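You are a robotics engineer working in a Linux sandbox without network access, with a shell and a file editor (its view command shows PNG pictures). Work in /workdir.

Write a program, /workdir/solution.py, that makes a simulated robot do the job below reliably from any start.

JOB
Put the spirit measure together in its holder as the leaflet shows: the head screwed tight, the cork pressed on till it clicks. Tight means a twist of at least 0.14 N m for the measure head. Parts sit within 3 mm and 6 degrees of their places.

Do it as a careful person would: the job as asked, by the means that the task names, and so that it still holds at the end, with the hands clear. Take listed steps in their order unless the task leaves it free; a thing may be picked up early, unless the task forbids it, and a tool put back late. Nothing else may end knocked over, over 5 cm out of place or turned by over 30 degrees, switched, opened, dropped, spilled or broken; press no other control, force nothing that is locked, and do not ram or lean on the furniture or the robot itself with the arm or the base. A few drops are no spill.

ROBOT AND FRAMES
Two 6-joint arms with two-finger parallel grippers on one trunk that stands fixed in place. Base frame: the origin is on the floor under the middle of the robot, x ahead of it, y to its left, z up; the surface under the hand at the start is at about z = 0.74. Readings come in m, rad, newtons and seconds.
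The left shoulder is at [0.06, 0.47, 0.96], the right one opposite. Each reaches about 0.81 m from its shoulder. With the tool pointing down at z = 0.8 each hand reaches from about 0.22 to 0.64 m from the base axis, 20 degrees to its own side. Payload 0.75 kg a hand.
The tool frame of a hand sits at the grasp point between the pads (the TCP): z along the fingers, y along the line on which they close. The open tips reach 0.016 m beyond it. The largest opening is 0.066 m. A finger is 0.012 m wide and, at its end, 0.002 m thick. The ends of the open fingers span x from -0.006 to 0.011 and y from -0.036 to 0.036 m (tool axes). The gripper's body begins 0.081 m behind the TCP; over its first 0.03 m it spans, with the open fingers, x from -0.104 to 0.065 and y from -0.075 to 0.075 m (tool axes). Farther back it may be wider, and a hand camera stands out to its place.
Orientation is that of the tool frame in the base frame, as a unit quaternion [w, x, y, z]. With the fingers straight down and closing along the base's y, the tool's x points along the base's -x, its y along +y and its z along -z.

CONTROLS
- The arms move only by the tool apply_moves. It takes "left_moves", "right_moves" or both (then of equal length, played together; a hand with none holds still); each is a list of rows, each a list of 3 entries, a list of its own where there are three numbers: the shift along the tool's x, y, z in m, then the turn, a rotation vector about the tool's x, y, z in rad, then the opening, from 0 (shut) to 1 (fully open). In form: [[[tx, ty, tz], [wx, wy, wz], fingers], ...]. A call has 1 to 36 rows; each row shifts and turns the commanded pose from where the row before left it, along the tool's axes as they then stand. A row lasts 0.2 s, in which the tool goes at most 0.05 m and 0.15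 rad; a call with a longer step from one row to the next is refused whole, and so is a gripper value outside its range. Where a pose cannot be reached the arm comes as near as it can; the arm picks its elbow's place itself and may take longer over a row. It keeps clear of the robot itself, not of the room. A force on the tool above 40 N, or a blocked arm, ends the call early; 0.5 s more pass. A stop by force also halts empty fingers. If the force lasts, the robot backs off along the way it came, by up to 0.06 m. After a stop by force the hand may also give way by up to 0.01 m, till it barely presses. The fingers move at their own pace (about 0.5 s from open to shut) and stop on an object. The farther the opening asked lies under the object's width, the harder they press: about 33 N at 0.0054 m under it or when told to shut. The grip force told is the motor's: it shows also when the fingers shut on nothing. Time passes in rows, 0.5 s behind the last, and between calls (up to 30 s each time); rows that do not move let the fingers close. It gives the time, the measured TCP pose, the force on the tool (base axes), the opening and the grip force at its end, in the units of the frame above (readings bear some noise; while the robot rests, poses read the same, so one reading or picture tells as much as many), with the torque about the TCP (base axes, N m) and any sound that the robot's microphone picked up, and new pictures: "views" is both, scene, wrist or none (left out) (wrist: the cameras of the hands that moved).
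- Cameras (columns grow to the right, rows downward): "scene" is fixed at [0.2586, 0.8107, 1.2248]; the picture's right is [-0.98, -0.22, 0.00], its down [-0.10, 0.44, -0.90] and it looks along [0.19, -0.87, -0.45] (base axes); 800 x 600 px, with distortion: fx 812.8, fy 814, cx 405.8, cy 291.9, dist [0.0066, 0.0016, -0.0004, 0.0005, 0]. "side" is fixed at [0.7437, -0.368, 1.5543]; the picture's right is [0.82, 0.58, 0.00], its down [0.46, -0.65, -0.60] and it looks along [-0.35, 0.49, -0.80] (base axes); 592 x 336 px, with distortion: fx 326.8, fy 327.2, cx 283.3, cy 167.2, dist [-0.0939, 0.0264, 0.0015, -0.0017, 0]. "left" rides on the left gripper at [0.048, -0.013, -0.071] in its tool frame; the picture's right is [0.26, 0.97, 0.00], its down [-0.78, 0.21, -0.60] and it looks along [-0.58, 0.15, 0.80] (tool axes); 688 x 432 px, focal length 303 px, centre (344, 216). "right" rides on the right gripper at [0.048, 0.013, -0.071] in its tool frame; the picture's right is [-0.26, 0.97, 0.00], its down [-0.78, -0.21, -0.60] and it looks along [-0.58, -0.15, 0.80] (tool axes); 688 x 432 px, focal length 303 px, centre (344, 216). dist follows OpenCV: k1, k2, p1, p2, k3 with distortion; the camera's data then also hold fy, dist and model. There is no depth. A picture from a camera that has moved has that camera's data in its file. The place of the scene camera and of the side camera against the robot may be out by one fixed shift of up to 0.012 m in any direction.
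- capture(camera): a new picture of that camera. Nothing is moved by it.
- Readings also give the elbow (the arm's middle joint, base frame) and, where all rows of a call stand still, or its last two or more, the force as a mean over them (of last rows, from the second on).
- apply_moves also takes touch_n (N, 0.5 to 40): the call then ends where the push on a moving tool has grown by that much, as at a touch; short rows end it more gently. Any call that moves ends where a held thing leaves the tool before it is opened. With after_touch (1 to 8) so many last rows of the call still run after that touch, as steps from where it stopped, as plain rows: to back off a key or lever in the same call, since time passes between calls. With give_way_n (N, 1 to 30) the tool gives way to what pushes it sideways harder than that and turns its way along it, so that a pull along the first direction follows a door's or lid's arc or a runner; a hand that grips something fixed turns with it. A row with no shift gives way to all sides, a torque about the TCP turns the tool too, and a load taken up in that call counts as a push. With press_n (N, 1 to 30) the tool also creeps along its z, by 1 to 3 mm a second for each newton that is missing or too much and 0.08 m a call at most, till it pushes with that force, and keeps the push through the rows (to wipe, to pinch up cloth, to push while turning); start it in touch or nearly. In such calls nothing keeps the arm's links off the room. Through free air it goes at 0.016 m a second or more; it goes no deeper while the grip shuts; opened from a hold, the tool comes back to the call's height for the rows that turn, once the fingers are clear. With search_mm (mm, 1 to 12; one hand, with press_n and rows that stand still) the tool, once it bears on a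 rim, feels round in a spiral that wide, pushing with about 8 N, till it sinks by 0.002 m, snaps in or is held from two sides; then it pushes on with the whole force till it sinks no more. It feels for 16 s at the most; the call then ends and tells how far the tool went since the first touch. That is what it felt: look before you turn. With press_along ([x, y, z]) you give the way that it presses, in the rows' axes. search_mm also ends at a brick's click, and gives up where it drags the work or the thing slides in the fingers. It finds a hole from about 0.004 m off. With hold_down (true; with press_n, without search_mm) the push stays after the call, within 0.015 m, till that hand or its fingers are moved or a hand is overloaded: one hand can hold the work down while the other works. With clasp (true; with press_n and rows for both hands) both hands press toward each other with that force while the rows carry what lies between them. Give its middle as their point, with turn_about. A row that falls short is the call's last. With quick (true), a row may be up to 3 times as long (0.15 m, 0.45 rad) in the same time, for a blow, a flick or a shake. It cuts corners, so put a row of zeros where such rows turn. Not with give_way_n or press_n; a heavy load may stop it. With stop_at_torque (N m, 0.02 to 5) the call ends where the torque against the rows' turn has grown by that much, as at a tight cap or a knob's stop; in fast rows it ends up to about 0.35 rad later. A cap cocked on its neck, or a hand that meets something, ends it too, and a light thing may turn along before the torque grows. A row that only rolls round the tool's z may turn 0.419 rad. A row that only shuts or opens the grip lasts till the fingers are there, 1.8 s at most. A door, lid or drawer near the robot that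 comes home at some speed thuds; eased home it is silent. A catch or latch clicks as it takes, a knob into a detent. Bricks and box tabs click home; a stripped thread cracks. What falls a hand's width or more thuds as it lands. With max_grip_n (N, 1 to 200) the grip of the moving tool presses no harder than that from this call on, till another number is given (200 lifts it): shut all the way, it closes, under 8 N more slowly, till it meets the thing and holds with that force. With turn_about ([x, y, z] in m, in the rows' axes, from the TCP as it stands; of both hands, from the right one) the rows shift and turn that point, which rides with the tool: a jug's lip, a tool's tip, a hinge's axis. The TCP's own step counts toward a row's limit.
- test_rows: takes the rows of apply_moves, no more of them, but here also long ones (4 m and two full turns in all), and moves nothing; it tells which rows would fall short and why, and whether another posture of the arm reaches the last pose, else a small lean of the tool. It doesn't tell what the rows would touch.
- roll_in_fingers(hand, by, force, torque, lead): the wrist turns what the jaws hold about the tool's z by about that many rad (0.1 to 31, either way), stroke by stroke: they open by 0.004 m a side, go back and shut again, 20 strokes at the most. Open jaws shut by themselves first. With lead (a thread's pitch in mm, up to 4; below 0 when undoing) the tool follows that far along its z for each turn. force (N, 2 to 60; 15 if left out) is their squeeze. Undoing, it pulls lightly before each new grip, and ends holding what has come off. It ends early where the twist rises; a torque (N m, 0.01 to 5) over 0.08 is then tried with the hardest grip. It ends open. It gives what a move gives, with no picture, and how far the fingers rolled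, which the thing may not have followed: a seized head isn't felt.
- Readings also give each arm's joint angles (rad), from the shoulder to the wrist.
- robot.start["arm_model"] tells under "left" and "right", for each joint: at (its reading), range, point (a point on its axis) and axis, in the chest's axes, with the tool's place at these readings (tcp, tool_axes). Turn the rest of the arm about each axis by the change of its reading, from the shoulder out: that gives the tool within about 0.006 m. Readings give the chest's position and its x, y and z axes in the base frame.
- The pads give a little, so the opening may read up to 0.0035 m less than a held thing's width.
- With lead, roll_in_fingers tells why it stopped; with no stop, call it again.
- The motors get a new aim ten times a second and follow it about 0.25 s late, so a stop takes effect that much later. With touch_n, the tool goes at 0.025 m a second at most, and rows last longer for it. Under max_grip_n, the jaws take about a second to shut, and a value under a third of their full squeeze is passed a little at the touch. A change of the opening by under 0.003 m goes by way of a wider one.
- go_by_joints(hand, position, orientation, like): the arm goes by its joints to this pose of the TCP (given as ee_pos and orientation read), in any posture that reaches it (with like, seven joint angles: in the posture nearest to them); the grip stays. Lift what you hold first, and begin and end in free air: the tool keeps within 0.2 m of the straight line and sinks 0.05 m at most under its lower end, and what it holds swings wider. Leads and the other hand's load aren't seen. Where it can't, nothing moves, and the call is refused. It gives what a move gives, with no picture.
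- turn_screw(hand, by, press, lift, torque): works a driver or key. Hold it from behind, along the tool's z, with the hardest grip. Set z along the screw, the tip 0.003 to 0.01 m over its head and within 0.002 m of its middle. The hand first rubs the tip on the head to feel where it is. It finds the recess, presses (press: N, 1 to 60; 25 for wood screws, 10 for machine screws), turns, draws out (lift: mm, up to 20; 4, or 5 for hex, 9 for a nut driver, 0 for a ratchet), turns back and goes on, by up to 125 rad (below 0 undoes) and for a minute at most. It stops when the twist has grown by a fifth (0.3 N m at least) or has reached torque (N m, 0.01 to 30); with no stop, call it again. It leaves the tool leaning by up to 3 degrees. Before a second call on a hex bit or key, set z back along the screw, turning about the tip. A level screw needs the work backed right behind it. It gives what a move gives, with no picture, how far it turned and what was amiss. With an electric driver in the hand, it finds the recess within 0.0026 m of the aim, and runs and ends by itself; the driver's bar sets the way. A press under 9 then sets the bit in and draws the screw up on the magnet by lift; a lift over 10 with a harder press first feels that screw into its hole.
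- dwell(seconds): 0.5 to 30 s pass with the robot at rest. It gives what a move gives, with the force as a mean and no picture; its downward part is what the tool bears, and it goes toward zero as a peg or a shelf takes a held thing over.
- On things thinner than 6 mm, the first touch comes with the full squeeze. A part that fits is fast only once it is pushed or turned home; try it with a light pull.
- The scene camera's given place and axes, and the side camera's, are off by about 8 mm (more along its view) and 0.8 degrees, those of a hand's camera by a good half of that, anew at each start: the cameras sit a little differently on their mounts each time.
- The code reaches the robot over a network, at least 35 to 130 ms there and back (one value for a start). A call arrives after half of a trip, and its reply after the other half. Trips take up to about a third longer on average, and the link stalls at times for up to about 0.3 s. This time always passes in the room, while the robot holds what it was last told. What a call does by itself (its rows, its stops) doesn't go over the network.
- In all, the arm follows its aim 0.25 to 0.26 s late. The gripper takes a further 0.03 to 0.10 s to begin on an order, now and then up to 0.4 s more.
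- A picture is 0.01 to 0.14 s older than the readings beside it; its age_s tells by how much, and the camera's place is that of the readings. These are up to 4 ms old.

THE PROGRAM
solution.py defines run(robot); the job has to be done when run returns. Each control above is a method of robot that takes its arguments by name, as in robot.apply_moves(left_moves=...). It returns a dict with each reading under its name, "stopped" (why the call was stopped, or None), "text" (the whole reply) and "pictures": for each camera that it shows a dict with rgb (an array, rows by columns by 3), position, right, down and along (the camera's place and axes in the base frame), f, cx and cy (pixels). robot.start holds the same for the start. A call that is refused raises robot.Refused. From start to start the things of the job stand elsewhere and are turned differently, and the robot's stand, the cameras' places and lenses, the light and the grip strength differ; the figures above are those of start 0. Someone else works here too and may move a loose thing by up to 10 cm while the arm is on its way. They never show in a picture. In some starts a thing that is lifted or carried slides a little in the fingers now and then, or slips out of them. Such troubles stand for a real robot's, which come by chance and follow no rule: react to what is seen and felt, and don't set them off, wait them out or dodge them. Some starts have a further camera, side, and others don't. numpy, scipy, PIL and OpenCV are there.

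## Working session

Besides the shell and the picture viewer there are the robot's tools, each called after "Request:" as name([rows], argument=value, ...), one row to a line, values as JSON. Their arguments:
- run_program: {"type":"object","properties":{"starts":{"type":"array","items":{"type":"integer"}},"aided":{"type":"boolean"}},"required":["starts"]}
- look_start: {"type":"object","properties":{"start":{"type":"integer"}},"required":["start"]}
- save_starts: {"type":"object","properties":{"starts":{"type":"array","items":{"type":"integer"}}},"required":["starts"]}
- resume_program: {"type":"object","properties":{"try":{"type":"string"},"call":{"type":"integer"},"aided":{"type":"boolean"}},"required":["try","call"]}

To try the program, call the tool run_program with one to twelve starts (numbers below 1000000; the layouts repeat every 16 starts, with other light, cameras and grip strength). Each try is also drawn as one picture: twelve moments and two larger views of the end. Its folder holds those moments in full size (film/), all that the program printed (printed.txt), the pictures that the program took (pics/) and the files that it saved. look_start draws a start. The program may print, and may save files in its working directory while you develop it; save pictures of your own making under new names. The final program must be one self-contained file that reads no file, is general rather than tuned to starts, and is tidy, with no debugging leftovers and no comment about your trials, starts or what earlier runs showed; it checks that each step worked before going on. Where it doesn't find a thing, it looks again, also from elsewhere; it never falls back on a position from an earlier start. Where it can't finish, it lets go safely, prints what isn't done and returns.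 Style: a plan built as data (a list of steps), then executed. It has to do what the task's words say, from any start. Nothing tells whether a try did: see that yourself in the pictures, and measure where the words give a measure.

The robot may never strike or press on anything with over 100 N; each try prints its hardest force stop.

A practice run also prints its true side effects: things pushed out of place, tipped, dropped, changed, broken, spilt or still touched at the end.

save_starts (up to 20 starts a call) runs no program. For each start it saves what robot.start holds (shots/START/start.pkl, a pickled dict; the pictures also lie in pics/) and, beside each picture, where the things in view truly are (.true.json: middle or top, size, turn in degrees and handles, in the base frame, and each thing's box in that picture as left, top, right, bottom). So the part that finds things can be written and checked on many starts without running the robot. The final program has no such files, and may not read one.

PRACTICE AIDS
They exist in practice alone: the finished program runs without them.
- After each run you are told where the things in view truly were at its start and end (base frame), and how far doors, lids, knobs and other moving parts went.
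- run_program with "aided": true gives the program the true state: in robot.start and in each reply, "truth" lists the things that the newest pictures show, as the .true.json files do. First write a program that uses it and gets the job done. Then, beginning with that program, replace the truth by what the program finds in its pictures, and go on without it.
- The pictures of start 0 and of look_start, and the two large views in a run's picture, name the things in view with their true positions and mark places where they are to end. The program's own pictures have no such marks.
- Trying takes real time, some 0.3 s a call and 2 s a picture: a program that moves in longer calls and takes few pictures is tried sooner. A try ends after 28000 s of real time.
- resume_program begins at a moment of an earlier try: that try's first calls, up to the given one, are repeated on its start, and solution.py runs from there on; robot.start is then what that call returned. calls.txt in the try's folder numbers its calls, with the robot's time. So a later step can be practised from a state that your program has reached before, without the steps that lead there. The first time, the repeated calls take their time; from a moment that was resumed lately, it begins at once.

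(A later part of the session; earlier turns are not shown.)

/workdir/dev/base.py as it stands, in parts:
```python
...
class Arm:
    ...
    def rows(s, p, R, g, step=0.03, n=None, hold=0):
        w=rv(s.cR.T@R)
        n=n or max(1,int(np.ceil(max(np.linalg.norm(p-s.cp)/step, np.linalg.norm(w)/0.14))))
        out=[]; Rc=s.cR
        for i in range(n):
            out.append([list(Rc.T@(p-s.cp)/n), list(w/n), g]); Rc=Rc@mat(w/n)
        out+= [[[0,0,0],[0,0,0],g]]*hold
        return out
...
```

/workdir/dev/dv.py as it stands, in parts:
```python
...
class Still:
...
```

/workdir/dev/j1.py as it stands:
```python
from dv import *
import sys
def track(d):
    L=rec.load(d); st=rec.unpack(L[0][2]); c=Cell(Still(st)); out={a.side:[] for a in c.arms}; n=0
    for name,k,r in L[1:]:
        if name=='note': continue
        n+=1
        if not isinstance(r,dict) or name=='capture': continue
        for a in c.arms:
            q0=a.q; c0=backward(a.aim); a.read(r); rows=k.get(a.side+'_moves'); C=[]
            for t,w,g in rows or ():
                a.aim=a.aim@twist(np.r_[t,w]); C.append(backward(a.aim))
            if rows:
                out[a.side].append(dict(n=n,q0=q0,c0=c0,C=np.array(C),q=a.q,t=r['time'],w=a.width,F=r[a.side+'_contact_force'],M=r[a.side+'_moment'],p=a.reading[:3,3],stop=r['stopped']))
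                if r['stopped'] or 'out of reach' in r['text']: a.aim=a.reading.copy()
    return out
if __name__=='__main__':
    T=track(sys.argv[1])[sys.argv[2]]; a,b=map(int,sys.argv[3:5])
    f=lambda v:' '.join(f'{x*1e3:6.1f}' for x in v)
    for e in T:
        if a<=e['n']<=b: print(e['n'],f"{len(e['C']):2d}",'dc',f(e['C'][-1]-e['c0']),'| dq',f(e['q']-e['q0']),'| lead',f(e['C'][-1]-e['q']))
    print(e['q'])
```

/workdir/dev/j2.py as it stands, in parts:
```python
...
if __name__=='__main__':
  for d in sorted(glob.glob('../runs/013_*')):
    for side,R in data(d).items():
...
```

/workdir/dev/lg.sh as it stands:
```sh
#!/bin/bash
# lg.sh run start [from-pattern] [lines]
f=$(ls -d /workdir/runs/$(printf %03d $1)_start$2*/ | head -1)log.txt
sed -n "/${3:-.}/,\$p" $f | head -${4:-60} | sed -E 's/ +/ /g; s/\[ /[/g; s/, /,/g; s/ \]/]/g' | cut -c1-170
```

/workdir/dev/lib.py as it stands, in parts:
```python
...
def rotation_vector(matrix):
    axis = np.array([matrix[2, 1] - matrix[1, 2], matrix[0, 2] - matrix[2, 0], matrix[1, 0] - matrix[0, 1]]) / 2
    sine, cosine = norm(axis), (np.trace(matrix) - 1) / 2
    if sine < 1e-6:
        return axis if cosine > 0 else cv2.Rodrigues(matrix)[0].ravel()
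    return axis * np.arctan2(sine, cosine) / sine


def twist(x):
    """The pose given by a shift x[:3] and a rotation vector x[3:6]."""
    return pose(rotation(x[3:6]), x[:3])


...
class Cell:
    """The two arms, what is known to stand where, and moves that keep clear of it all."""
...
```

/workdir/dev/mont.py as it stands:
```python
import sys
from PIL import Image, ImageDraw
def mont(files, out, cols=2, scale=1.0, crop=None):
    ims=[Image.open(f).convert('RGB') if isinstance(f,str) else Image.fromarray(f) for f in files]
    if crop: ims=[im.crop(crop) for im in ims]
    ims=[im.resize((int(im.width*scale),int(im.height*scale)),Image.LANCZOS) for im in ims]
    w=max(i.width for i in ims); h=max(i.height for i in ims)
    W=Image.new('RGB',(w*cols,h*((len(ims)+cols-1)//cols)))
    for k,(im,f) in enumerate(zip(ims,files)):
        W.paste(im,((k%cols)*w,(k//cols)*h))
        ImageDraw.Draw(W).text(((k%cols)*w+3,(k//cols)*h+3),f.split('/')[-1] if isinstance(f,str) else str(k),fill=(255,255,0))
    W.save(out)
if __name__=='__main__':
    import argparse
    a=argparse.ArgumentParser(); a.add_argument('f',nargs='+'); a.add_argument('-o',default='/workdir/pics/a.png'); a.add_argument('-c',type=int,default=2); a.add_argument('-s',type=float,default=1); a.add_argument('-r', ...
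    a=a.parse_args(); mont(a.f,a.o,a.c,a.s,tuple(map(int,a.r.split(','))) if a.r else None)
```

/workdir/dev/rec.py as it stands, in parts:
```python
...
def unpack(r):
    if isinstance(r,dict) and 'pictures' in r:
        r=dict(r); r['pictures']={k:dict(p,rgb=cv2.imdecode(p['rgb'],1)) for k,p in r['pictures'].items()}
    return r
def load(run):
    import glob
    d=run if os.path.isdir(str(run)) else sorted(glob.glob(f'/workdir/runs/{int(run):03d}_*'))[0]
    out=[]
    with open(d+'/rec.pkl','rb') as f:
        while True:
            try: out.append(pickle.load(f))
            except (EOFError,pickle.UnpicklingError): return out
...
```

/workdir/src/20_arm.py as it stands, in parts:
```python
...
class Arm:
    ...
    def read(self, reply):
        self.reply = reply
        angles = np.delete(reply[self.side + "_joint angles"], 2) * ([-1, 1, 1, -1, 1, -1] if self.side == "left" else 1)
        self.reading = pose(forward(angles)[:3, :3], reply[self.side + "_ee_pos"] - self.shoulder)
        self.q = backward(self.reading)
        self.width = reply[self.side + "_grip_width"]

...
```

```bash
cd /workdir/dev; python j2.py; cat j3.py j4.py j5.py j6.py j7.py
```

```text
rt0 l D  -3.4   1.9   3.3  14.0  16.6  -0.8 | w  -3.3  14.3  20.2   1.2   1.2   5.6 | g   1.5   2.1  21.2  65.8 | v [ 0.2  -0.14 -0.26  0.02  0.18 -0.01] | wl   0.8  -1.4 | mad   1.6   3.0   6.0   1.3   4.0   2.0
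      [0.3505, 0.2288, 1.0258] [-0.003, 0.001, 1.0, 0.004] [0.3497, -0.0544, 0.9788] [-0.004, 0.0, 1.0, -0.006]
t10 r D  -1.0   1.1  -0.7 -10.7  13.2  -1.8 | w   3.3   9.2  12.5  -1.0   4.2  -2.7 | g   2.9   0.6  21.4   3.5 | v [-0.04  0.09  0.01  0.14 -0.05  0.23] | wl   1.0  -1.1 | mad   1.9   2.8   5.7   4.4   2.5   5.0
      [0.3438, 0.0861, 1.0335] [-0.004, 0.0, 1.0, 0.006] [0.3527, -0.2243, 0.9971] [-0.004, -0.001, 1.0, -0.004]
rt2 l D  -1.9   1.9  -0.4  15.5   7.2   0.8 | w   1.4   1.0  14.9   1.7   1.6   3.7 | g   1.9   2.6  13.2  14.5 | v [-0.04  0.15  0.24  0.03  0.04 -0.02] | wl   1.7  -2.3 | mad   1.7   6.6   6.8   2.1   4.6   2.6
rt2 r D  -2.7  -1.0   2.0 -17.9  18.1  -0.2 | w   1.7  -0.5  13.8   2.3   4.0   3.5 | g   2.5   2.8  -5.4  -5.0 | v [-0.02  0.21  0.04  0.11 -0.05 -0.02] | wl   1.7  -1.4 | mad   1.7   3.3   5.3   3.5   3.3   3.7
      [0.2653, 0.1177, 1.072] [-0.003, 0.002, 1.0, 0.005] [0.3297, -0.1275, 0.9991] [-0.003, -0.001, 1.0, -0.005]
rt3 l D  -2.9   1.4   3.0  16.3  17.5   2.2 | w   2.7  -5.4  -6.3   0.0   4.1   2.5 | g   2.1   2.6  26.9   3.8 | v [-0.04 -0.08 -0.1   0.09  0.11  0.05] | wl   2.8   3.7 | mad   3.0   4.3   7.4   4.7   4.2   4.4
rt3 r D  18.0 -18.9  -3.9 -42.2 -84.7  34.1 | w   0.7 -17.8 -82.1  86.6   1.0   9.3 | g  -1.5   1.6 -171.7  -5.3 | v [-0.28  0.01 -0.29  0.89  0.15  1.93] | wl   3.4  21.9 | mad   9.5   6.7  22.3 274.1  10.8 105.6
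      [0.3493, 0.2304, 1.0816] [-0.004, 0.001, 1.0, 0.003] [0.3403, -0.0969, 1.0106] [-0.004, -0.001, 1.0, -0.006]
rt6 l D  -1.2   1.9   0.2  14.6   9.7  -0.6 | w   2.6   7.0   6.8  -0.3   8.9  -0.3 | g   1.8   2.3  15.1  20.0 | v [-0.06  0.13  0.16  0.09 -0.17  0.16] | wl   1.1  -0.7 | mad   2.9   3.1   6.2   2.8   5.3   5.4
rt6 r D  -2.4  -0.4   1.7 -17.3  13.8  -1.5 | w   3.2  10.1  12.6   0.4   5.7   4.5 | g   2.0   2.4  16.0   7.0 | v [ 0.04  0.02  0.07  0.09 -0.04 -0.02] | wl   1.3  -1.2 | mad   2.4   3.1   6.3   3.9   4.4   4.7
      [0.3352, 0.1133, 0.9854] [-0.004, 0.001, 1.0, 0.004] [0.3341, -0.1177, 1.018] [-0.003, 0.0, 1.0, -0.004]
rt7 l D  -2.6  -2.0   0.3 -12.4  12.2   1.2 | w   1.8   7.0  18.7   1.4   6.5   3.4 | g   2.3   1.2  17.0  23.6 | v [ 0.06  0.05 -0.1   0.06 -0.06 -0.02] | wl   1.1  -2.1 | mad   2.0   4.0   5.5   2.9   3.8   3.9
rt7 r D  -2.0  -1.8   0.6 -14.3  14.9   0.2 | w   2.4  -1.5  -4.6   4.1   1.4   4.5 | g   2.5   2.0  25.8  12.2 | v [ 0.03  0.37 -0.04 -0.11  0.13 -0.03] | wl   1.4   2.8 | mad   3.1   4.6   6.8   3.4   4.5   5.1
      [0.3243, 0.7166, 0.9776] [-0.013, 0.0, 1.0, -0.012] [0.3184, -0.1546, 1.0339] [-0.004, -0.001, 1.0, -0.004]
from j2 import *
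d='../runs/013_start7'; L=[e for e in rec.load(d) if e[0]!='note']; T=track(d)['left']
f=lambda v:' '.join(f'{x*1e3:6.1f}' for x in v)
for e in T:
    if 160<=e['n']<=178:
        r=L[e['n']][2]; ang=np.delete(r['left_joint angles'],2)*[-1,1,1,-1,1,-1]
        A,B=forward(e['C'][-1]),forward(e['q']); J=jac(e['q'])
        print(e['n'],'q-ang',f(e['q']-ang),'| lead',f(e['C'][-1]-e['q']),'| cart',f((A-B)[:3,3]),f(rotation_vector(A[:3,:3]@B[:3,:3].T)),'| tau',np.round(J.T@np.r_[e['F'],e['M']],2))
        if e['n']==170: print(e['q'],r['text'])
from j2 import *
d='../runs/013_start7'; L=[e for e in rec.load(d) if e[0]!='note']; c=Cell(Still(rec.unpack(L[0][2]))); a=c.arms[0]
f=lambda v:' '.join(f'{x*1e3:6.1f}' for x in v)
from scipy.spatial.transform import Rotation as Ro
for n,(name,k,r) in enumerate(L):
    if 150<=n<=185 or n==0:
        if 'left_ee_pos' in r:
            ang=np.delete(r['left_joint angles'],2)*[-1,1,1,-1,1,-1]; F=shifted(forward(ang),a.shoulder); p=np.array(r['left_ee_pos']); R=Ro.from_quat(np.roll(r['left_orientation'],-1)).as_matrix()
            s=f"{n} {name[:7]:7s} {'L' if 'left_moves' in k else ' '} t{r['time']} ee-fk {f(p-F[:3,3])} rot {f(rotation_vector(R@F[:3,:3].T))}"
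        else: s=f'{n} {name[:7]}'
        if 'left' in r.get('pictures',{}):
            T=camera_pose(r['pictures']['left'])@inverse(a.mount); s+=f"  cam-fk {f((T-F)[:3,3])} rot {f(rotation_vector(T[:3,:3]@F[:3,:3].T))}"
        print(s)
print({k:v for k,v in L[161][2]['pictures']['left'].items() if k!='rgb'})
from j2 import *
d='../runs/013_start7'; L=[e for e in rec.load(d) if e[0]!='note']
for n,(name,k,r) in enumerate(L):
    if 112<=n<=158:
        if 'right_ee_pos' in r: print(n,name[:5],'R' if 'right_moves' in k else ' ',r['right_ee_pos'],r['right_orientation'],r['right_joint angles'],r['right_elbow']) if n%2==0 else 0
        if 'right' in r.get('pictures',{}): p=r['pictures']['right']; print('   cam',p['position'],p['along'],p['right'])
print(L[152][2].keys(), L[152][2]['text'])
from dv import *
from PIL import Image,ImageDraw
im=Image.new('RGB',(1500,900),'white'); d=ImageDraw.Draw(im)
for c,s in enumerate((7,0)):
    R=pickle.load(open(f'../runs/014_start{s}/R.pkl','rb')); C=np.array([r[1] for r in R]); Q=np.array([r[2] for r in R]); QC=np.array([r[3] for r in R])
    for j in range(6):
        x0,y0=c*750+30,j*150+75; lead=(C-QC)[:,j]*1e3; m=(lead.max()+lead.min())/2; sc=130/(np.ptp(lead)+2)
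        for v in range(int(lead.min())//2*2,int(lead.max())+2,5 if np.ptp(lead)>20 else 2): d.line([x0,y0-(v-m)*sc,x0+700,y0-(v-m)*sc],fill=(225,225,225)); d.text((x0-22,y0-(v-m)*sc-5),str(v),fill='black')
        for A,col in (((C-Q)[:,j]*1e3,(255,170,170)),(lead,'blue')):
            P=[(x0+9*k,y0-(v-m)*sc) for k,v in enumerate(A)]; d.line(P,fill=col)
        for p in P: d.ellipse([p[0]-2,p[1]-2,p[0]+2,p[1]+2],fill='blue')
        for k in (10,28,44,49,58,63,72): d.line([x0+9*k+4,y0-70,x0+9*k+4,y0+70],fill=(0,180,0))
    print([r[0] for r in R[45:]])
im.save('../pics/a.png')
from dv import *
from PIL import Image,ImageDraw
im=Image.new('RGB',(1500,900),'white'); d=ImageDraw.Draw(im)
for c,s in enumerate((7,0)):
    R=pickle.load(open(f'../runs/014_start{s}/R.pkl','rb'))
    def cart(k):
        return np.array([np.r_[(forward(r[1])-forward(r[k]))[:3,3],rotation_vector(forward(r[1])[:3,:3]@forward(r[k])[:3,:3].T)] for r in R])*1e3
    X,XC=cart(2),cart(3)
    for j in range(6):
        x0,y0=c*750+30,j*150+75; lead=XC[:,j]; m=(lead.max()+lead.min())/2; sc=130/(np.ptp(lead)+2)
        for v in range(int(lead.min())//2*2,int(lead.max())+2,5 if np.ptp(lead)>20 else 2): d.line([x0,y0-(v-m)*sc,x0+700,y0-(v-m)*sc],fill=(225,225,225)); d.text((x0-22,y0-(v-m)*sc-5),str(v),fill='black')
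        for A,col in ((X[:,j],(255,170,170)),(lead,'blue')):
            P=[(x0+9*k,y0-(v-m)*sc) for k,v in enumerate(A)]; d.line(P,fill=col)
        for p in P: d.ellipse([p[0]-2,p[1]-2,p[0]+2,p[1]+2],fill='blue')
        for k in (10,28,44,49,58,63,72): d.line([x0+9*k+4,y0-70,x0+9*k+4,y0+70],fill=(0,180,0))
    if s==7:
        for k in range(0,30): print(k,R[k][4],np.round((forward(R[k][1])-forward(R[0][1]))[:3,3]*1e3,1),np.round((forward(R[k][2])-forward(R[0][2]))[:3,3]*1e3,1),np.round((R[k][3]-R[0][3])*1e3,1),R[k][5])
im.save('../pics/a.png')
```

```bash
cd /workdir/dev; python j1.py ../runs/016_start7 left 0 45 | sed -E 's/ +/ /g'; head -5 ../runs/016_start7/calls.txt | cut -c1-400
```

```text
2 21 dc -1442.4 634.8 -769.4 177.5 -316.4 -1180.4 | dq -1437.6 643.2 -755.2 191.9 -314.9 -1179.3 | lead -4.9 -8.2 -14.8 -14.4 -1.1 -1.3
3 5 dc -4.2 -0.0 73.1 -8.5 -66.9 -15.3 | dq -6.4 0.7 61.2 2.8 -63.0 -20.5 | lead -2.7 -9.0 -2.9 -25.7 -5.1 4.0
4 3 dc -0.1 4.8 0.0 8.9 -9.3 -11.9 | dq -0.6 2.0 1.1 -2.7 -11.9 -3.8 | lead -2.1 -6.2 -4.0 -14.2 -2.4 -4.1
5 3 dc -0.0 2.9 0.0 8.7 0.0 -6.1 | dq 0.1 4.8 1.1 9.1 3.1 -13.1 | lead -2.3 -8.1 -5.1 -14.5 -5.5 2.9
6 2 dc -0.0 0.0 -0.0 1.2 -7.6 5.8 | dq -0.3 3.7 -3.3 0.2 -7.3 6.5 | lead -2.0 -11.8 -1.7 -13.5 -5.8 2.1
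7 5 dc -85.1 -122.0 9.0 -171.1 236.4 321.0 | dq -83.3 -85.8 8.5 -163.3 233.2 320.9 | lead -3.8 -48.0 -1.2 -21.3 -2.6 2.3
8 4 dc -2.1 46.8 55.1 -3.3 -77.6 -6.9 | dq -3.0 6.1 49.7 -3.0 -71.8 -5.0 | lead -2.9 -7.3 4.2 -21.6 -8.4 0.3
9 4 dc -0.3 11.1 7.5 12.6 -9.5 -5.5 | dq -0.2 11.6 12.4 9.0 -15.9 -4.1 | lead -3.0 -7.8 -0.7 -18.0 -1.9 -1.1
10 2 dc -0.0 1.9 -0.0 -0.0 0.0 0.0 | dq -0.3 2.1 2.7 0.1 -2.8 -0.4 | lead -2.7 -8.0 -3.5 -18.1 0.9 -0.6
11 4 dc -0.1 6.0 -0.0 -0.0 -13.1 0.0 | dq -0.4 8.0 1.9 0.1 -1.8 -0.5 | lead -2.5 -10.0 -5.4 -18.3 -10.4 -0.1
12 2 dc -0.1 4.5 -0.0 -0.0 -4.3 0.0 | dq 0.0 6.1 -4.6 -0.1 3.5 0.2 | lead -2.5 -11.7 -0.8 -18.2 -18.1 -0.2
13 2 dc -0.1 -0.0 8.7 -0.1 -5.5 0.1 | dq -0.4 -1.8 8.8 0.2 -18.0 -0.6 | lead -2.2 -9.9 -0.9 -18.5 -5.7 0.4
14 2 dc -0.1 -0.0 4.9 8.9 -12.6 -6.7 | dq -0.5 1.5 9.0 9.5 -12.5 -12.2 | lead -1.8 -11.4 -4.9 -19.1 -5.7 5.9
15 2 dc 9.5 0.0 -21.4 -24.8 26.4 21.2 | dq 3.4 0.4 -16.5 -16.8 19.1 17.3 | lead 4.3 -11.8 -9.8 -27.1 1.6 9.8
16 2 dc -0.1 6.2 -0.0 -10.7 9.9 5.1 | dq 2.7 5.2 -2.1 -18.5 11.9 9.9 | lead 1.4 -10.8 -7.7 -19.4 -0.4 5.0
17 2 dc 0.0 0.0 -0.0 6.0 -20.8 1.0 | dq 0.4 1.9 -3.0 2.4 -7.9 -1.8 | lead 1.1 -12.7 -4.7 -15.8 -13.3 7.8
18 2 dc 0.0 -0.0 0.0 10.6 -0.0 -11.9 | dq -0.4 -1.0 2.0 16.1 -5.0 -10.5 | lead 1.5 -11.7 -6.8 -21.3 -8.3 6.4
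19 2 dc 0.2 0.0 -13.9 -6.1 26.9 6.0 | dq -0.2 -0.3 -0.6 0.0 7.9 -0.1 | lead 1.8 -11.4 -20.1 -27.5 10.6 12.5
20 2 dc 0.0 -0.0 0.0 -10.5 2.1 4.8 | dq -0.0 0.7 -12.5 -11.0 15.7 2.9 | lead 1.8 -12.1 -7.6 -27.0 -3.0 14.4
21 2 dc 0.4 9.1 -0.0 -2.3 -12.2 1.2 | dq 0.2 7.4 -2.8 -5.1 -8.6 7.3 | lead 2.0 -10.4 -4.8 -24.3 -6.6 8.3
22 4 dc 84.7 -73.1 -76.4 57.6 134.8 -201.1 | dq 80.6 -40.5 -57.3 53.8 118.8 -192.3 | lead 6.1 -43.1 -23.9 -20.5 9.4 -0.4
23 4 dc -0.3 45.8 71.0 -0.5 -72.0 -3.5 | dq 4.1 11.6 47.9 -2.0 -59.6 -7.0 | lead 1.7 -8.9 -0.9 -19.1 -3.1 3.0
24 3 dc -0.2 5.9 5.0 -9.3 -10.0 11.0 | dq -0.2 1.3 5.6 -4.9 -10.8 7.8 | lead 1.7 -4.3 -1.4 -23.4 -2.2 6.2
25 3 dc -0.1 5.2 0.1 7.3 -1.6 -7.0 | dq 0.6 5.4 -0.2 5.3 -1.1 -6.5 | lead 1.0 -4.6 -1.1 -21.5 -2.7 5.7
26 2 dc -0.1 2.8 0.0 -7.7 -2.8 6.8 | dq 0.3 6.5 -1.6 -12.1 2.0 9.5 | lead 0.6 -8.3 0.5 -17.1 -7.5 3.0
27 2 dc 0.0 -0.0 0.0 8.1 -6.0 -5.7 | dq -0.1 3.3 1.4 5.1 -8.6 -7.2 | lead 0.7 -11.6 -0.9 -14.1 -4.9 4.5
28 3 dc -10.0 0.0 -24.0 21.5 19.5 -8.1 | dq -6.5 1.8 -16.4 22.9 11.6 -8.4 | lead -2.8 -13.4 -8.5 -15.5 3.1 4.8
29 3 dc -0.5 -0.0 -0.0 0.0 11.0 -5.8 | dq -0.8 1.0 -5.8 1.7 18.6 -1.6 | lead -2.5 -14.4 -2.8 -17.1 -4.5 0.5
30 2 dc -0.0 0.0 -0.0 -7.4 0.0 -0.0 | dq 0.3 -2.0 1.9 -4.0 -3.9 0.1 | lead -2.7 -12.4 -4.7 -20.5 -0.5 0.4
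31 2 dc -0.1 7.4 0.2 -0.0 -0.1 -0.0 | dq -0.0 1.4 -1.7 -3.1 1.4 0.2 | lead -2.8 -6.4 -2.8 -17.4 -2.0 0.2
32 2 dc -0.0 2.5 0.1 6.1 -0.0 0.0 | dq 0.0 3.4 -0.3 3.0 -0.2 -0.1 | lead -2.9 -7.3 -2.5 -14.3 -1.9 0.3
33 4 dc -96.5 32.0 -97.1 30.3 -226.8 99.2 | dq -97.6 28.6 -76.9 32.7 -223.5 94.1 | lead -1.8 -3.9 -22.6 -16.7 -5.2 5.3
34 4 dc -0.8 19.7 47.6 6.5 -59.3 -18.2 | dq 0.1 21.8 29.4 7.1 -62.2 -13.1 | lead -2.8 -5.9 -4.4 -17.3 -2.3 0.2
35 3 dc -0.1 3.9 4.1 -0.1 -3.5 0.1 | dq 0.5 8.2 3.4 -0.0 -7.7 0.3 | lead -3.4 -10.3 -3.7 -17.3 1.9 -0.0
36 2 dc -0.0 -0.0 2.3 -0.0 -0.0 -0.8 | dq -0.5 1.4 4.1 0.1 -0.4 -0.4 | lead -3.0 -11.7 -5.5 -17.4 2.3 -0.5
37 3 dc -0.1 -0.1 11.4 2.1 -18.2 -3.5 | dq 0.3 2.2 2.2 -0.0 -1.4 0.1 | lead -3.4 -14.0 3.7 -15.3 -14.5 -4.1
38 4 dc -0.1 -0.1 6.7 -0.1 -9.8 0.1 | dq -1.2 3.5 -3.4 7.1 -8.2 -6.4 | lead -2.2 -17.6 13.7 -22.5 -16.2 2.4
39 7 dc 0.0 19.0 -35.1 -2.6 27.7 -0.4 | dq -0.0 9.1 -11.5 -4.6 8.4 -0.6 | lead -2.2 -7.7 -9.9 -20.5 3.1 2.6
40 2 dc -0.1 6.0 0.1 11.2 -0.1 -6.0 | dq -0.3 8.0 -3.6 6.9 2.5 0.1 | lead -2.0 -9.7 -6.2 -16.3 0.5 -3.5
41 2 dc 0.0 0.0 -0.0 -5.8 19.9 -2.0 | dq 0.2 1.7 1.6 -0.2 17.7 -12.7 | lead -2.2 -11.4 -7.8 -21.9 2.6 7.2
42 2 dc 0.3 0.3 -25.4 -14.8 16.0 18.0 | dq -0.1 1.5 -20.5 -14.0 16.1 19.9 | lead -1.8 -12.6 -12.7 -22.8 2.5 5.3
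43 2 dc -0.2 9.0 0.2 6.5 -12.6 1.9 | dq 0.2 3.6 -1.8 -0.1 -6.8 1.3 | lead -2.2 -7.2 -10.7 -16.1 -3.2 5.9
44 2 dc -0.0 1.2 0.0 11.1 -0.0 -14.6 | dq -0.2 6.7 -4.0 12.0 1.3 -10.0 | lead -2.1 -12.7 -6.7 -17.0 -4.5 1.2
45 2 dc 0.3 0.3 -25.2 -7.9 38.5 7.8 | dq -0.9 2.9 -31.4 -0.4 38.6 1.7 | lead -0.9 -15.3 -0.4 -24.5 -4.6 7.3
[-0.0125 -0.397 2.1119 -0.1028 1.1131 0.3173]
1 3.1 s apply_moves
2 8.0 s apply_moves
3 9.6 s apply_moves
4 10.9 s apply_moves
5 12.1 s apply_moves
```

```bash
cd /workdir/dev; sed -n '/^def run/,$p' ../runs/014_start7/solution.py; sed -n '/^def run/,$p' ../runs/015_start7/solution.py; python j6.py >/dev/null
```

```text
def run(robot):
    cell,_=begin(robot); arm=cell.arms[0]; cell.park(arm.partner); R=[]
    q0=arm.joints_for(pose(pointing(-.7,.5),(.47,.12,.92))); cell.travel(arm,q0)
    W=np.array([5,24,12,3.5,6.5,5.5])*1e-3*[1,1,-1,1,1,1]
    def go(tag,C,cam=True):
        arm.send([forward(c) for c in C],free=False); q=arm.q
        qc=cell.picture('left').q if cam else q
        R.append((tag,C[-1].copy(),q.copy(),qc.copy(),arm.reply['time'],arm.reply['left_contact_force'],arm.reply['left_moment']))
    c=backward(arm.aim); go('s',[c]*3)
    for s,n in ((1,10),(-1,18),(1,16)):
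        for k in range(n):
            c=c+s*W*.25; go('loop',[c])
    V=np.array([4,8,12,4,6,6])*1e-3*[1,1,-1,1,1,1]
    for v,n in ((.25,8),(.5,6),(1,4),(2,3),(4,2),(1,1),(1,1),(.5,1),(.5,1),(.25,1),(.25,1),(.12,1),(.12,1),(.12,1)):
        C=[c+V*v*(k+1) for k in range(n)]; c=C[-1]; go(f'r{v}x{n}',C)
    for v,n in ((-2,6),(-.25,8),(-.5,6),(-1,4),(-2,3),(-1,1),(-1,1),(-.5,1),(-.5,1),(-.25,1),(-.25,1),(-.12,1),(-.12,1),(-.12,1)):
        C=[c+V*v*(k+1) for k in range(n)]; c=C[-1]; go(f'r{v}x{n}',C)
    for k in range(3): go('hold',[c]*10)
    pickle.dump(R,open('R.pkl','wb'))
def run(robot):
    cell,_=begin(robot); arm=cell.arms[0]; cell.park(arm.partner); robot=cell.robot
    q0=arm.joints_for(pose(pointing(-.7,.5),(.47,.12,.92))); cell.travel(arm,q0); A=arm.aim.copy()
    def go(P,**k):
        arm.send([shifted(A,np.array(p)*MM) for p in P],free=False,**k); return np.round((arm.reading-A)[:3,3]*1e3,1)
    def ramp(a,b,n): return [np.add(a,np.subtract(b,a)*(k+1)/n) for k in range(n)]
    top=(0,0,35); z=(0,0,0)
    for n,extra in ((4,0),(12,0),(12,4),(30,0)):
        log('repeat',n,extra,[go(ramp(z,top,3)+[top]+ramp(top,z,n)+[z]*extra).tolist() for _ in range(6)])
    log('touch',[(go(ramp(z,top,3)),go(ramp(top,z,12),touch_n=20).tolist())[1] for _ in range(5)])
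    for step,n in ((.5,16),(1.5,14)):
        go(ramp(z,top,3)+[top]+ramp(top,z,12))
        log('down',step,[(go([(0,0,-step*k)])+[0,0,step*k]).round(1).tolist() for k in range(1,n)])
    go(ramp(z,top,3)+[top]+ramp(top,z,12))
    log('side',[(go([(.3*k,.3*k,0)])-[.3*k,.3*k,0]).round(1).tolist() for k in range(1,26)])
    go(ramp(z,top,3)+[top]+ramp(top,z,12))
    log('still',[go([(0,0,1e-3*k)]).tolist() for k in range(1,8)])
    from scipy.spatial.transform import Rotation as Ro
    for k in range(4):
        go([top]) if k==0 else robot.apply_moves(left_moves=[[[0,0,-.035],[0,0,0],1]])
        r=robot.go_by_joints(hand='left',position=(A[:3,3]+arm.shoulder).tolist(),orientation=np.roll(Ro.from_matrix(A[:3,:3]).as_quat(),1).tolist()); arm.read(r)
        log('gbj',r['time'],np.round((arm.reading-A)[:3,3]*1e3,1),np.round((backward(A)-arm.q)*1e3,1))
    log(r['text'][:300])
```

View /workdir/pics/a.png

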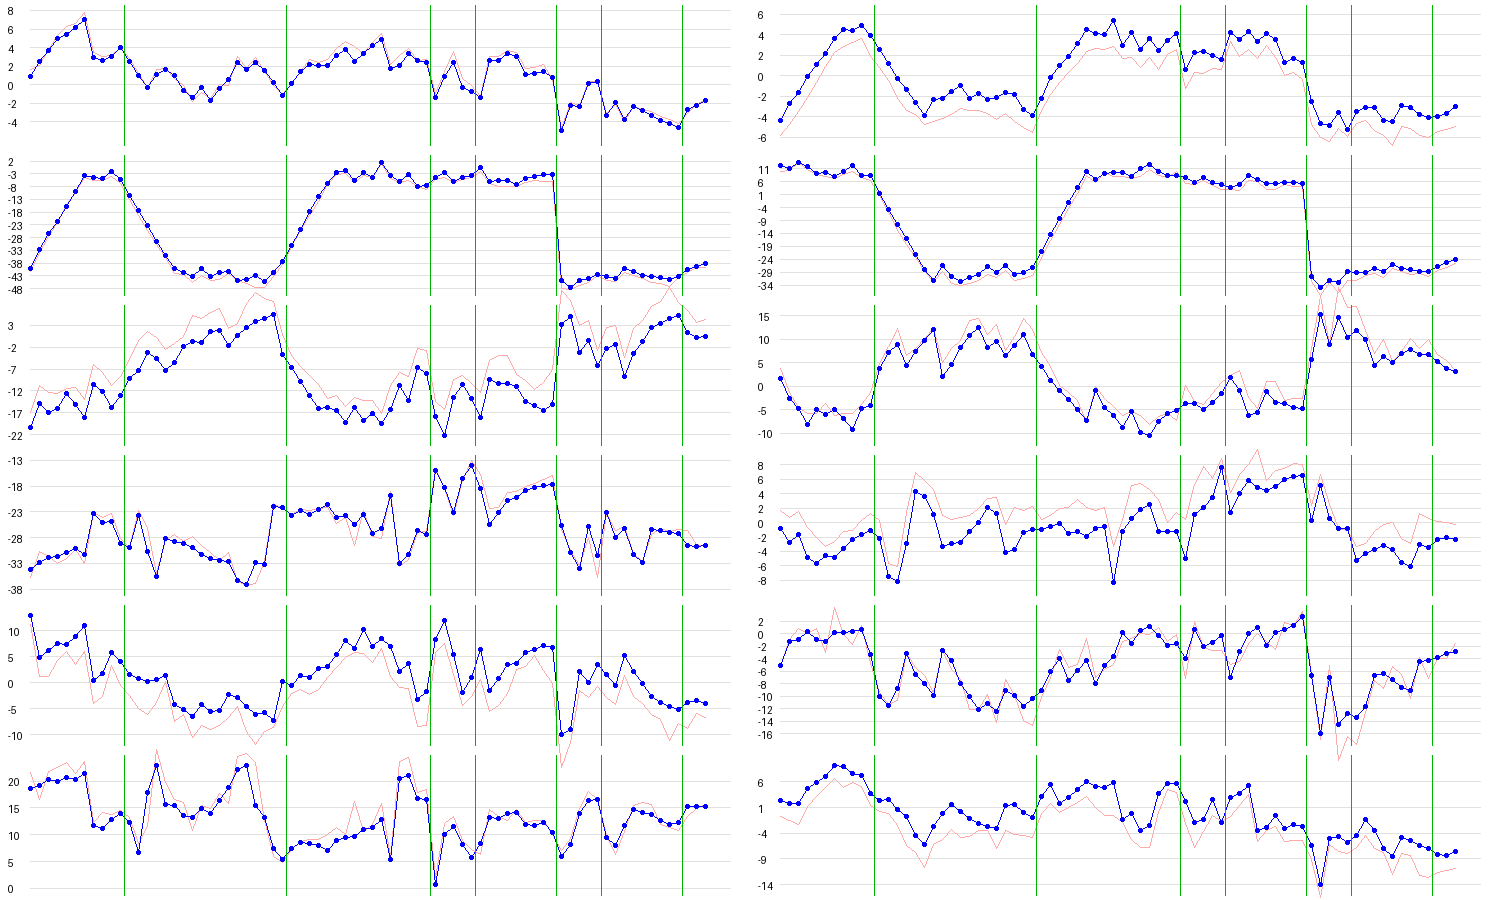

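```bash
cd /workdir; dev/lg.sh 15 7 . 30 | cut -c1-170; sed -E 's/ +/ /g; s/, /,/g' runs/015_start7/log.txt | grep -E '^(down|side|still)'; sed -n '/^class Arm/,/^# ---/p' runs/013_start7/solution.py | sed -n '/def slide/,$p'
```

```text
repeat 4 0 [[0.9,2.3,-3.0],[1.4,1.9,-1.3],[1.1,2.2,-1.7],[1.1,2.0,-2.7],[1.4,1.7,-2.0],[1.4,1.6,-1.7]]
repeat 12 0 [[2.0,-0.2,-1.3],[2.1,-1.2,-0.6],[0.9,-2.0,-1.1],[2.0,-3.1,-0.8],[1.9,-3.5,-0.8],[2.8,-4.2,0.4]]
repeat 12 4 [[2.3,-5.5,0.1],[2.9,-6.2,-0.3],[2.7,-6.5,-2.1],[3.5,-7.9,-0.7],[1.7,-8.7,-1.7],[3.2,-9.7,-1.3]]
repeat 30 0 [[3.0,-9.8,-0.8],[3.5,-11.7,-0.7],[3.8,-11.9,0.5],[3.2,-13.0,-1.3],[3.0,-14.0,-0.8],[3.1,-14.6,-1.4]]
touch [[4.3,-15.7,-1.3],[3.6,-15.7,-2.0],[4.2,-16.6,0.5],[3.9,-17.4,-0.2],[4.2,-19.0,1.1]]
down 0.5 [[5.3,-20.2,-0.8],[5.2,-20.1,-0.7],[4.9,-19.9,-1.5],[4.7,-19.9,-1.3],[4.1,-19.4,-2.2],[4.3,-19.7,-1.7],[4.2,-19.6,-1.5],[4.1,-19.6,-1.2],[4.3,-19.8,-0.7],[4.6,-2
down 1.5 [[3.8,-21.3,-1.8],[3.9,-21.5,-0.4],[4.1,-21.8,0.3],[4.3,-21.8,-0.2],[2.9,-20.8,-1.6],[2.7,-20.6,-1.6],[2.8,-20.8,-0.6],[2.9,-20.7,0.0],[2.4,-20.4,-0.5],[2.8,-21.
side [[3.9,-22.8,-0.7],[2.8,-22.1,-2.7],[2.5,-22.3,-3.0],[2.2,-22.4,-3.2],[2.2,-22.6,-3.3],[1.9,-22.8,-3.5],[2.3,-22.4,-3.7],[2.1,-22.6,-3.8],[1.9,-22.6,-4.0],[1.6,-22.8,
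still [[2.4,-22.3,-2.3],[2.4,-22.2,-2.6],[2.3,-22.2,-2.9],[2.2,-22.1,-3.2],[2.1,-22.1,-3.4],[2.0,-22.0,-3.6],[2.1,-22.2,-3.9]]
gbj 207.5 [-2.3 -0.3 -23.5] [3.2 -44.9 5.9 -1. -12.5 -4.]
gbj 209.2 [-5. 3.2 -8.7] [2.1 -3.7 -14.8 -3. -10. 2.3]
gbj 211.0 [-3.8 4.3 -8.3] [-1.2 -4.1 -12.3 -1.6 -13. 2.3]
gbj 212.8 [-3.6 4.1 -8.4] [-1.2 -4.3 -13.1 -1.6 -10.1 2.3]
time: 212.8
left_ee_pos: [0.4686,0.1149,0.9404]
left_orientation: [0.243,0.331,0.907,-0.097]
left_contact_force: [-5.1,4.5,0.6]
left_moment: [0.13,0.17,-0.02]
left_grip_width: 0.0659
left_grip_force: 0.1
left_joint angles: [0.712,0.356,0.0,1.581,0.016,0.675,0.002]
left_elbow: [0.1811,
down 0.5 [[5.3,-20.2,-0.8],[5.2,-20.1,-0.7],[4.9,-19.9,-1.5],[4.7,-19.9,-1.3],[4.1,-19.4,-2.2],[4.3,-19.7,-1.7],[4.2,-19.6,-1.5],[4.1,-19.6,-1.2],[4.3,-19.8,-0.7],[4.6,-20.2,-0.5],[4.3,-19.9,-1.0],[3.8,-19.7,-1.5],[3.7,-19.6,-1.3],[3.7,-19.6,-1.1],[3.4,-19.3,-1.9]]
down 1.5 [[3.8,-21.3,-1.8],[3.9,-21.5,-0.4],[4.1,-21.8,0.3],[4.3,-21.8,-0.2],[2.9,-20.8,-1.6],[2.7,-20.6,-1.6],[2.8,-20.8,-0.6],[2.9,-20.7,0.0],[2.4,-20.4,-0.5],[2.8,-21.0,-0.7],[2.8,-21.0,0.3],[2.8,-20.8,0.9],[2.7,-20.4,-0.8]]
side [[3.9,-22.8,-0.7],[2.8,-22.1,-2.7],[2.5,-22.3,-3.0],[2.2,-22.4,-3.2],[2.2,-22.6,-3.3],[1.9,-22.8,-3.5],[2.3,-22.4,-3.7],[2.1,-22.6,-3.8],[1.9,-22.6,-4.0],[1.6,-22.8,-4.2],[2.0,-22.3,-4.4],[1.8,-22.5,-4.5],[1.5,-22.8,-4.6],[1.9,-22.1,-4.6],[1.6,-22.4,-4.8],[1.4,-22.6,-4.9],[1.3,-22.6,-5.0],[1.2,-22.9,-5.3],[1.6,-22.0,-5.5],[1.3,-22.2,-5.6],[1.1,-22.3,-5.8],[1.0,-22.4,-5.9],[1.5,-21.9,-6.0],[1.3,-22.1,-6.1],[1.0,-22.4,-6.2]]
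still [[2.4,-22.3,-2.3],[2.4,-22.2,-2.6],[2.3,-22.2,-2.9],[2.2,-22.1,-3.2],[2.1,-22.1,-3.4],[2.0,-22.0,-3.6],[2.1,-22.2,-3.9]]
    def slide(self, goal, point=(0, 0, 0), step=0.006, beyond=0.0, **options):
        """Take a point of the tool straight to a goal, without turning the hand.

        `beyond` then pushes that much further down, against whatever is in the way.
        """
        point = np.asarray(point, float)
        start, aim, q, aims = apply(self.tool, point), self.aim, self.q, []
        count = int(norm(goal - start) / step) + 1
        for k in range(1, count + 1):
            for _ in range(30):
                free = backward(aim) - self.bias
                rest = np.clip(q, free - BACKLASH, free + BACKLASH)
                miss = start + (goal - start) * k / count - apply(self.tool_at(rest), point)
                if norm(miss) < 0.1 * MM:
                    break
                aim = shifted(aim, 0.8 * miss)
            aims.append(aim)
            q = rest
        pushes = int(np.ceil(beyond / step))
        aims += [shifted(aim, -UP * beyond * (k + 1) / pushes) for k in range(pushes)]
        return self.send(aims + aims[-1:], **options)

    def creep(self, goal, point, way, within):
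        """Bring a point of the tool to rest at a goal in free air, coming along a way and correcting across it."""
        for attempt in range(4):
            gap = (goal - apply(self.tool, point)) @ way
            for back in [back for back in (0.010, 0.004) if attempt or back < gap - 0.003 or gap < 0.003] + [0]:
                if not self.slide(goal - way * back, point):
                    return False
            miss = goal - apply(self.tool, point)
            log("  creep", np.round(miss * 1e3, 1))  #D
            if norm(miss - way * (miss @ way)) < within * (1 + attempt / 3) and abs(miss @ way) < 2 * MM:
                return True
        return False

    def grip(self, jaws, force=200):
        self.send([self.aim] * 3, jaws=jaws, free=False, max_grip_n=force)


# ---------------------------------------------------------------- pictures and outlines
```

```bash
cd /workdir/dev; cat > k2.py <<'E'
from dv import *
L=rec.load('../runs/015_start7'); c=Cell(Still(rec.unpack(L[0][2]))); a=c.arms[0]
cm={m:a.reading.copy() for m in ('exact','r4','r3')}; n=0
for name,k,r in L[1:]:
    if name!='apply_moves': continue
    a.read(r); rows=k.get('left_moves')
    if not rows: continue
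    n+=1
    for m in cm:
        for t,w,g in rows:
            if m=='r4': t=np.round(t,4); w=np.round(w,4)
            if m=='r3': t=np.round(t,3); w=np.round(w,3)
            cm[m]=cm[m]@twist(np.r_[t,w])
    if n<27: print(n,len(rows),[np.round((a.reading-T)[:3,3]*1e3,1).tolist() for T in cm.values()],np.round(rotation_vector(a.reading[:3,:3]@cm['exact'][:3,:3].T)*1e3),np.round(np.array(rows[0][0])*1e3,3),np.round(np.array(rows[-5][0])*1e3,3))
E
python k2.py | sed -E 's/ +/ /g; s/, /,/g'
```

```text
1 20 [[-2.0,9.0,-9.0],[-1.9,8.9,-9.2],[-2.8,7.0,-9.0]] [27. 7. 6.] [-29.317 -13.289 4.845] [-11.638 -38.303 5.015]Traceback (most recent call last):
  File "/workdir/dev/k2.py", line 14, in <module>
    if n<27: print(n,len(rows),[np.round((a.reading-T)[:3,3]*1e3,1).tolist() for T in cm.values()],np.round(rotation_vector(a.reading[:3,:3]@cm['exact'][:3,:3].T)*1e3),np.round(np.array(rows[0][0])*1e3,3),np.round(np.array(rows[-5][0])*1e3,3))
                                                                                                                                                                                                                               ~~~~^^^^
IndexError: list index out of range
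```

```bash
cd /workdir/dev; sed -i 's/rows\[-5\]/rows[-min(5,len(rows))]/' k2.py; python k2.py | sed -E 's/ +/ /g; s/, /,/g' | awk 'NR%2==1'
```

```text
1 20 [[-2.0,9.0,-9.0],[-1.9,8.9,-9.2],[-2.8,7.0,-9.0]] [27. 7. 6.] [-29.317 -13.289 4.845] [-11.638 -38.303 5.015]
3 8 [[0.9,2.3,-3.0],[1.0,2.5,-3.3],[2.3,-1.7,-3.9]] [23. -2. -0.] [-6.167 -0.191 -9.902] [0. 0. 0.]
5 8 [[1.1,2.2,-1.7],[1.3,2.8,-2.4],[6.7,-5.4,-3.9]] [22. -5. -1.] [-6.167 -0.191 -9.902] [0. 0. 0.]
7 8 [[1.4,1.7,-2.0],[1.7,2.8,-3.1],[11.1,-9.5,-5.5]] [21. -3. -1.] [-6.167 -0.191 -9.902] [0. 0. 0.]
9 16 [[2.0,-0.2,-1.3],[2.2,2.0,-2.7],[20.0,-18.6,-7.3]] [20. -4. -1.] [-6.167 -0.191 -9.902] [1.542 0.048 2.475]
11 16 [[0.9,-2.0,-1.1],[0.9,2.0,-2.6],[31.4,-31.2,-11.0]] [19. -4. 0.] [-6.167 -0.191 -9.902] [1.542 0.048 2.475]
13 16 [[1.9,-3.5,-0.8],[1.6,2.3,-2.5],[44.9,-43.5,-14.5]] [18. -3. -0.] [-6.167 -0.191 -9.902] [1.542 0.048 2.475]
15 20 [[2.3,-5.5,0.1],[1.8,2.0,-1.7],[57.8,-56.3,-17.5]] [19. -4. -0.] [-6.167 -0.191 -9.902] [1.542 0.048 2.475]
17 20 [[2.7,-6.5,-2.1],[2.0,2.8,-4.1],[70.7,-68.2,-23.5]] [20. -2. -0.] [-6.167 -0.191 -9.902] [1.542 0.048 2.475]
19 20 [[1.7,-8.7,-1.7],[0.7,2.4,-3.8],[82.2,-81.2,-27.0]] [18. -3. -0.] [-6.167 -0.191 -9.902] [1.542 0.048 2.475]
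21 34 [[3.0,-9.8,-0.8],[1.8,3.1,-3.0],[97.6,-94.2,-21.7]] [21. -3. -1.] [-6.167 -0.191 -9.902] [0.617 0.019 0.99 ]
23 34 [[3.8,-11.9,0.5],[2.3,2.8,-1.9],[114.0,-109.4,-7.7]] [18. -5. 1.] [-6.167 -0.191 -9.902] [0.617 0.019 0.99 ]
25 34 [[3.0,-14.0,-0.8],[1.3,2.4,-3.3],[128.8,-124.6,3.7]] [20. -5. 1.] [-6.167 -0.191 -9.902] [0.617 0.019 0.99 ]
```

```bash
cd /workdir/dev; sed -i 's/a.aim=a.aim@twist(np.r_\[t,w\])/a.aim=a.aim@twist(np.r_[np.round(t,4),np.round(w,DW[0])])/; s/^def track/DW=[4]\ndef track/' j1.py; sed -i "s/^  for d in sorted(glob.glob('..\/runs\/013_\*')):/  DW[0]=int(sys.argv[1])\n  for d in sorted(glob.glob('..\/runs\/013_start[267]')):/; /st=rec.load(d)\[0\]\[2\]/d" j2.py; for w in 4 3 9; do python j2.py $w | sed -E 's/ +/ /g'; done
```

```text
rt2 l D -2.0 1.5 0.4 15.4 7.4 0.4 | w 2.0 5.8 14.6 1.9 0.9 3.6 | g 1.9 2.6 12.5 11.6 | v [-0.05 0.18 0.14 0.01 0.06 -0.01] | wl 1.2 -1.8 | mad 1.7 5.4 6.3 2.2 4.3 2.4
rt2 r D -2.3 -0.8 1.4 -17.3 17.0 -0.2 | w 1.9 0.2 9.3 1.5 3.9 3.3 | g 2.5 2.8 -6.5 -1.1 | v [-0.01 0.23 0.05 0.14 -0.03 -0. ] | wl 1.5 -0.4 | mad 1.5 3.3 4.6 2.8 3.1 4.1
rt6 l D -1.4 1.7 1.2 15.5 9.7 -0.3 | w 2.6 5.3 9.2 -0.7 7.3 0.1 | g 1.7 2.0 15.2 20.4 | v [-0.06 0.12 0.14 0.11 -0.09 0.14] | wl 1.3 -0.8 | mad 2.3 3.6 7.4 2.7 5.6 5.3
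rt6 r D -2.4 -0.5 2.1 -17.0 13.9 -1.9 | w 3.7 8.2 14.9 0.4 5.6 4.2 | g 2.0 2.3 15.2 6.7 | v [ 0.01 0.06 0.01 0.08 -0.04 0.01] | wl 1.4 -1.5 | mad 2.0 3.6 6.9 3.6 4.1 3.7
rt7 l D -2.2 -1.8 0.3 -12.1 12.8 0.5 | w 2.4 9.4 9.5 1.1 6.3 3.3 | g 2.4 1.4 17.9 21.8 | v [ 0.04 0.02 0.04 0.07 -0.06 -0. ] | wl 1.0 -0.5 | mad 2.4 3.8 5.3 3.1 4.0 3.3
rt7 r D -1.3 -1.9 0.7 -14.6 16.0 0.7 | w 2.8 5.2 -2.0 4.2 1.3 6.6 | g 2.4 2.0 25.0 9.3 | v [ 0.02 0.26 -0. -0.11 0.14 -0.12] | wl 0.9 2.1 | mad 2.7 3.8 6.3 4.0 4.2 6.2
rt2 l D -1.1 4.1 2.5 14.9 11.7 -5.2 | w 1.9 4.2 8.5 2.5 2.1 3.5 | g 1.9 2.6 2.2 16.2 | v [-0.05 0.17 0.15 0. 0.03 0.01] | wl 1.3 -0.6 | mad 2.3 8.2 5.5 2.5 4.3 3.0
rt2 r D -1.9 -0.8 1.9 -20.2 16.4 0.7 | w 1.8 -2.9 -0.4 2.0 4.9 0.8 | g 2.4 2.9 -6.9 -12.4 | v [-0.02 0.26 0.07 0.13 -0.06 0.12] | wl 1.7 1.5 | mad 1.6 3.1 4.7 3.2 3.1 4.2
rt6 l D -1.3 1.4 1.9 16.2 14.3 0.3 | w 2.7 7.9 -0.7 -0.7 7.2 -0.4 | g 2.0 2.2 13.9 28.7 | v [-0.05 0.09 -0.03 0.1 -0.09 0.18] | wl 1.1 1.9 | mad 2.5 3.8 7.3 3.3 5.2 5.1
rt6 r D -4.0 1.0 -0.1 -15.0 9.7 -6.0 | w 2.9 10.9 11.8 -0.5 4.8 2.2 | g 1.9 2.2 3.7 8.6 | v [ 0.04 0.04 -0.01 0.09 -0. 0.09] | wl 1.1 -0.9 | mad 1.8 3.5 5.7 3.4 4.4 7.0
rt7 l D -1.5 1.1 0.7 -15.2 13.3 -6.7 | w 3.0 9.9 12.7 1.3 6.1 4.9 | g 2.3 0.9 22.3 23.1 | v [ 0.01 0.02 -0.04 0.01 -0.04 -0.09] | wl 0.9 -1.0 | mad 2.5 4.4 5.1 2.9 4.2 3.6
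rt7 r D 0.9 -3.8 0.7 -17.7 11.0 6.8 | w 2.8 9.8 -7.6 3.1 1.8 2.6 | g 2.6 1.8 25.5 8.1 | v [ 0.03 0.2 -0.04 -0.09 0.12 -0.01] | wl 0.5 3.7 | mad 2.8 3.2 7.4 3.3 4.8 5.4
rt2 l D -2.1 1.3 0.3 15.3 7.1 0.7 | w 2.0 4.4 14.5 1.9 1.0 3.6 | g 1.9 2.6 12.5 11.4 | v [-0.05 0.19 0.14 0.02 0.06 -0.01] | wl 1.3 -1.8 | mad 1.7 5.3 6.3 2.1 4.3 2.5
rt2 r D -2.4 -0.7 1.6 -17.6 17.5 -0.6 | w 1.9 -0.3 13.5 2.0 3.8 4.0 | g 2.4 2.8 -6.6 -1.0 | v [-0.01 0.24 0.08 0.11 -0.03 -0.02] | wl 1.5 -1.4 | mad 1.4 3.2 4.6 2.9 2.9 4.0
rt6 l D -1.3 1.9 1.2 15.1 10.0 -0.7 | w 2.6 6.2 7.2 -1.0 7.4 -0.2 | g 1.7 2.1 16.1 21.3 | v [-0.06 0.11 0.13 0.12 -0.1 0.16] | wl 1.3 -0.2 | mad 2.2 3.5 7.6 2.8 6.0 5.7
rt6 r D -2.3 -0.5 1.8 -16.5 13.7 -1.9 | w 3.7 8.6 15.0 0.6 5.5 3.9 | g 2.0 2.2 14.8 8.4 | v [ 0.01 0.06 0. 0.07 -0.04 0.02] | wl 1.3 -1.5 | mad 2.0 3.8 6.5 3.5 4.3 3.9
rt7 l D -2.1 -1.7 0.2 -12.0 12.7 0.4 | w 2.4 9.4 10.5 1.3 6.3 3.3 | g 2.3 1.4 18.2 22.3 | v [ 0.04 0.03 0.02 0.06 -0.06 -0. ] | wl 1.0 -0.7 | mad 2.3 4.0 5.1 3.1 4.1 3.4
rt7 r D -1.5 -1.8 0.5 -14.1 15.0 0.5 | w 2.8 4.8 -1.9 4.1 1.8 6.3 | g 2.3 2.2 25.2 9.8 | v [ 0.01 0.24 -0.02 -0.11 0.11 -0.1 ] | wl 1.0 2.1 | mad 2.6 3.7 6.6 3.5 4.3 5.6
```

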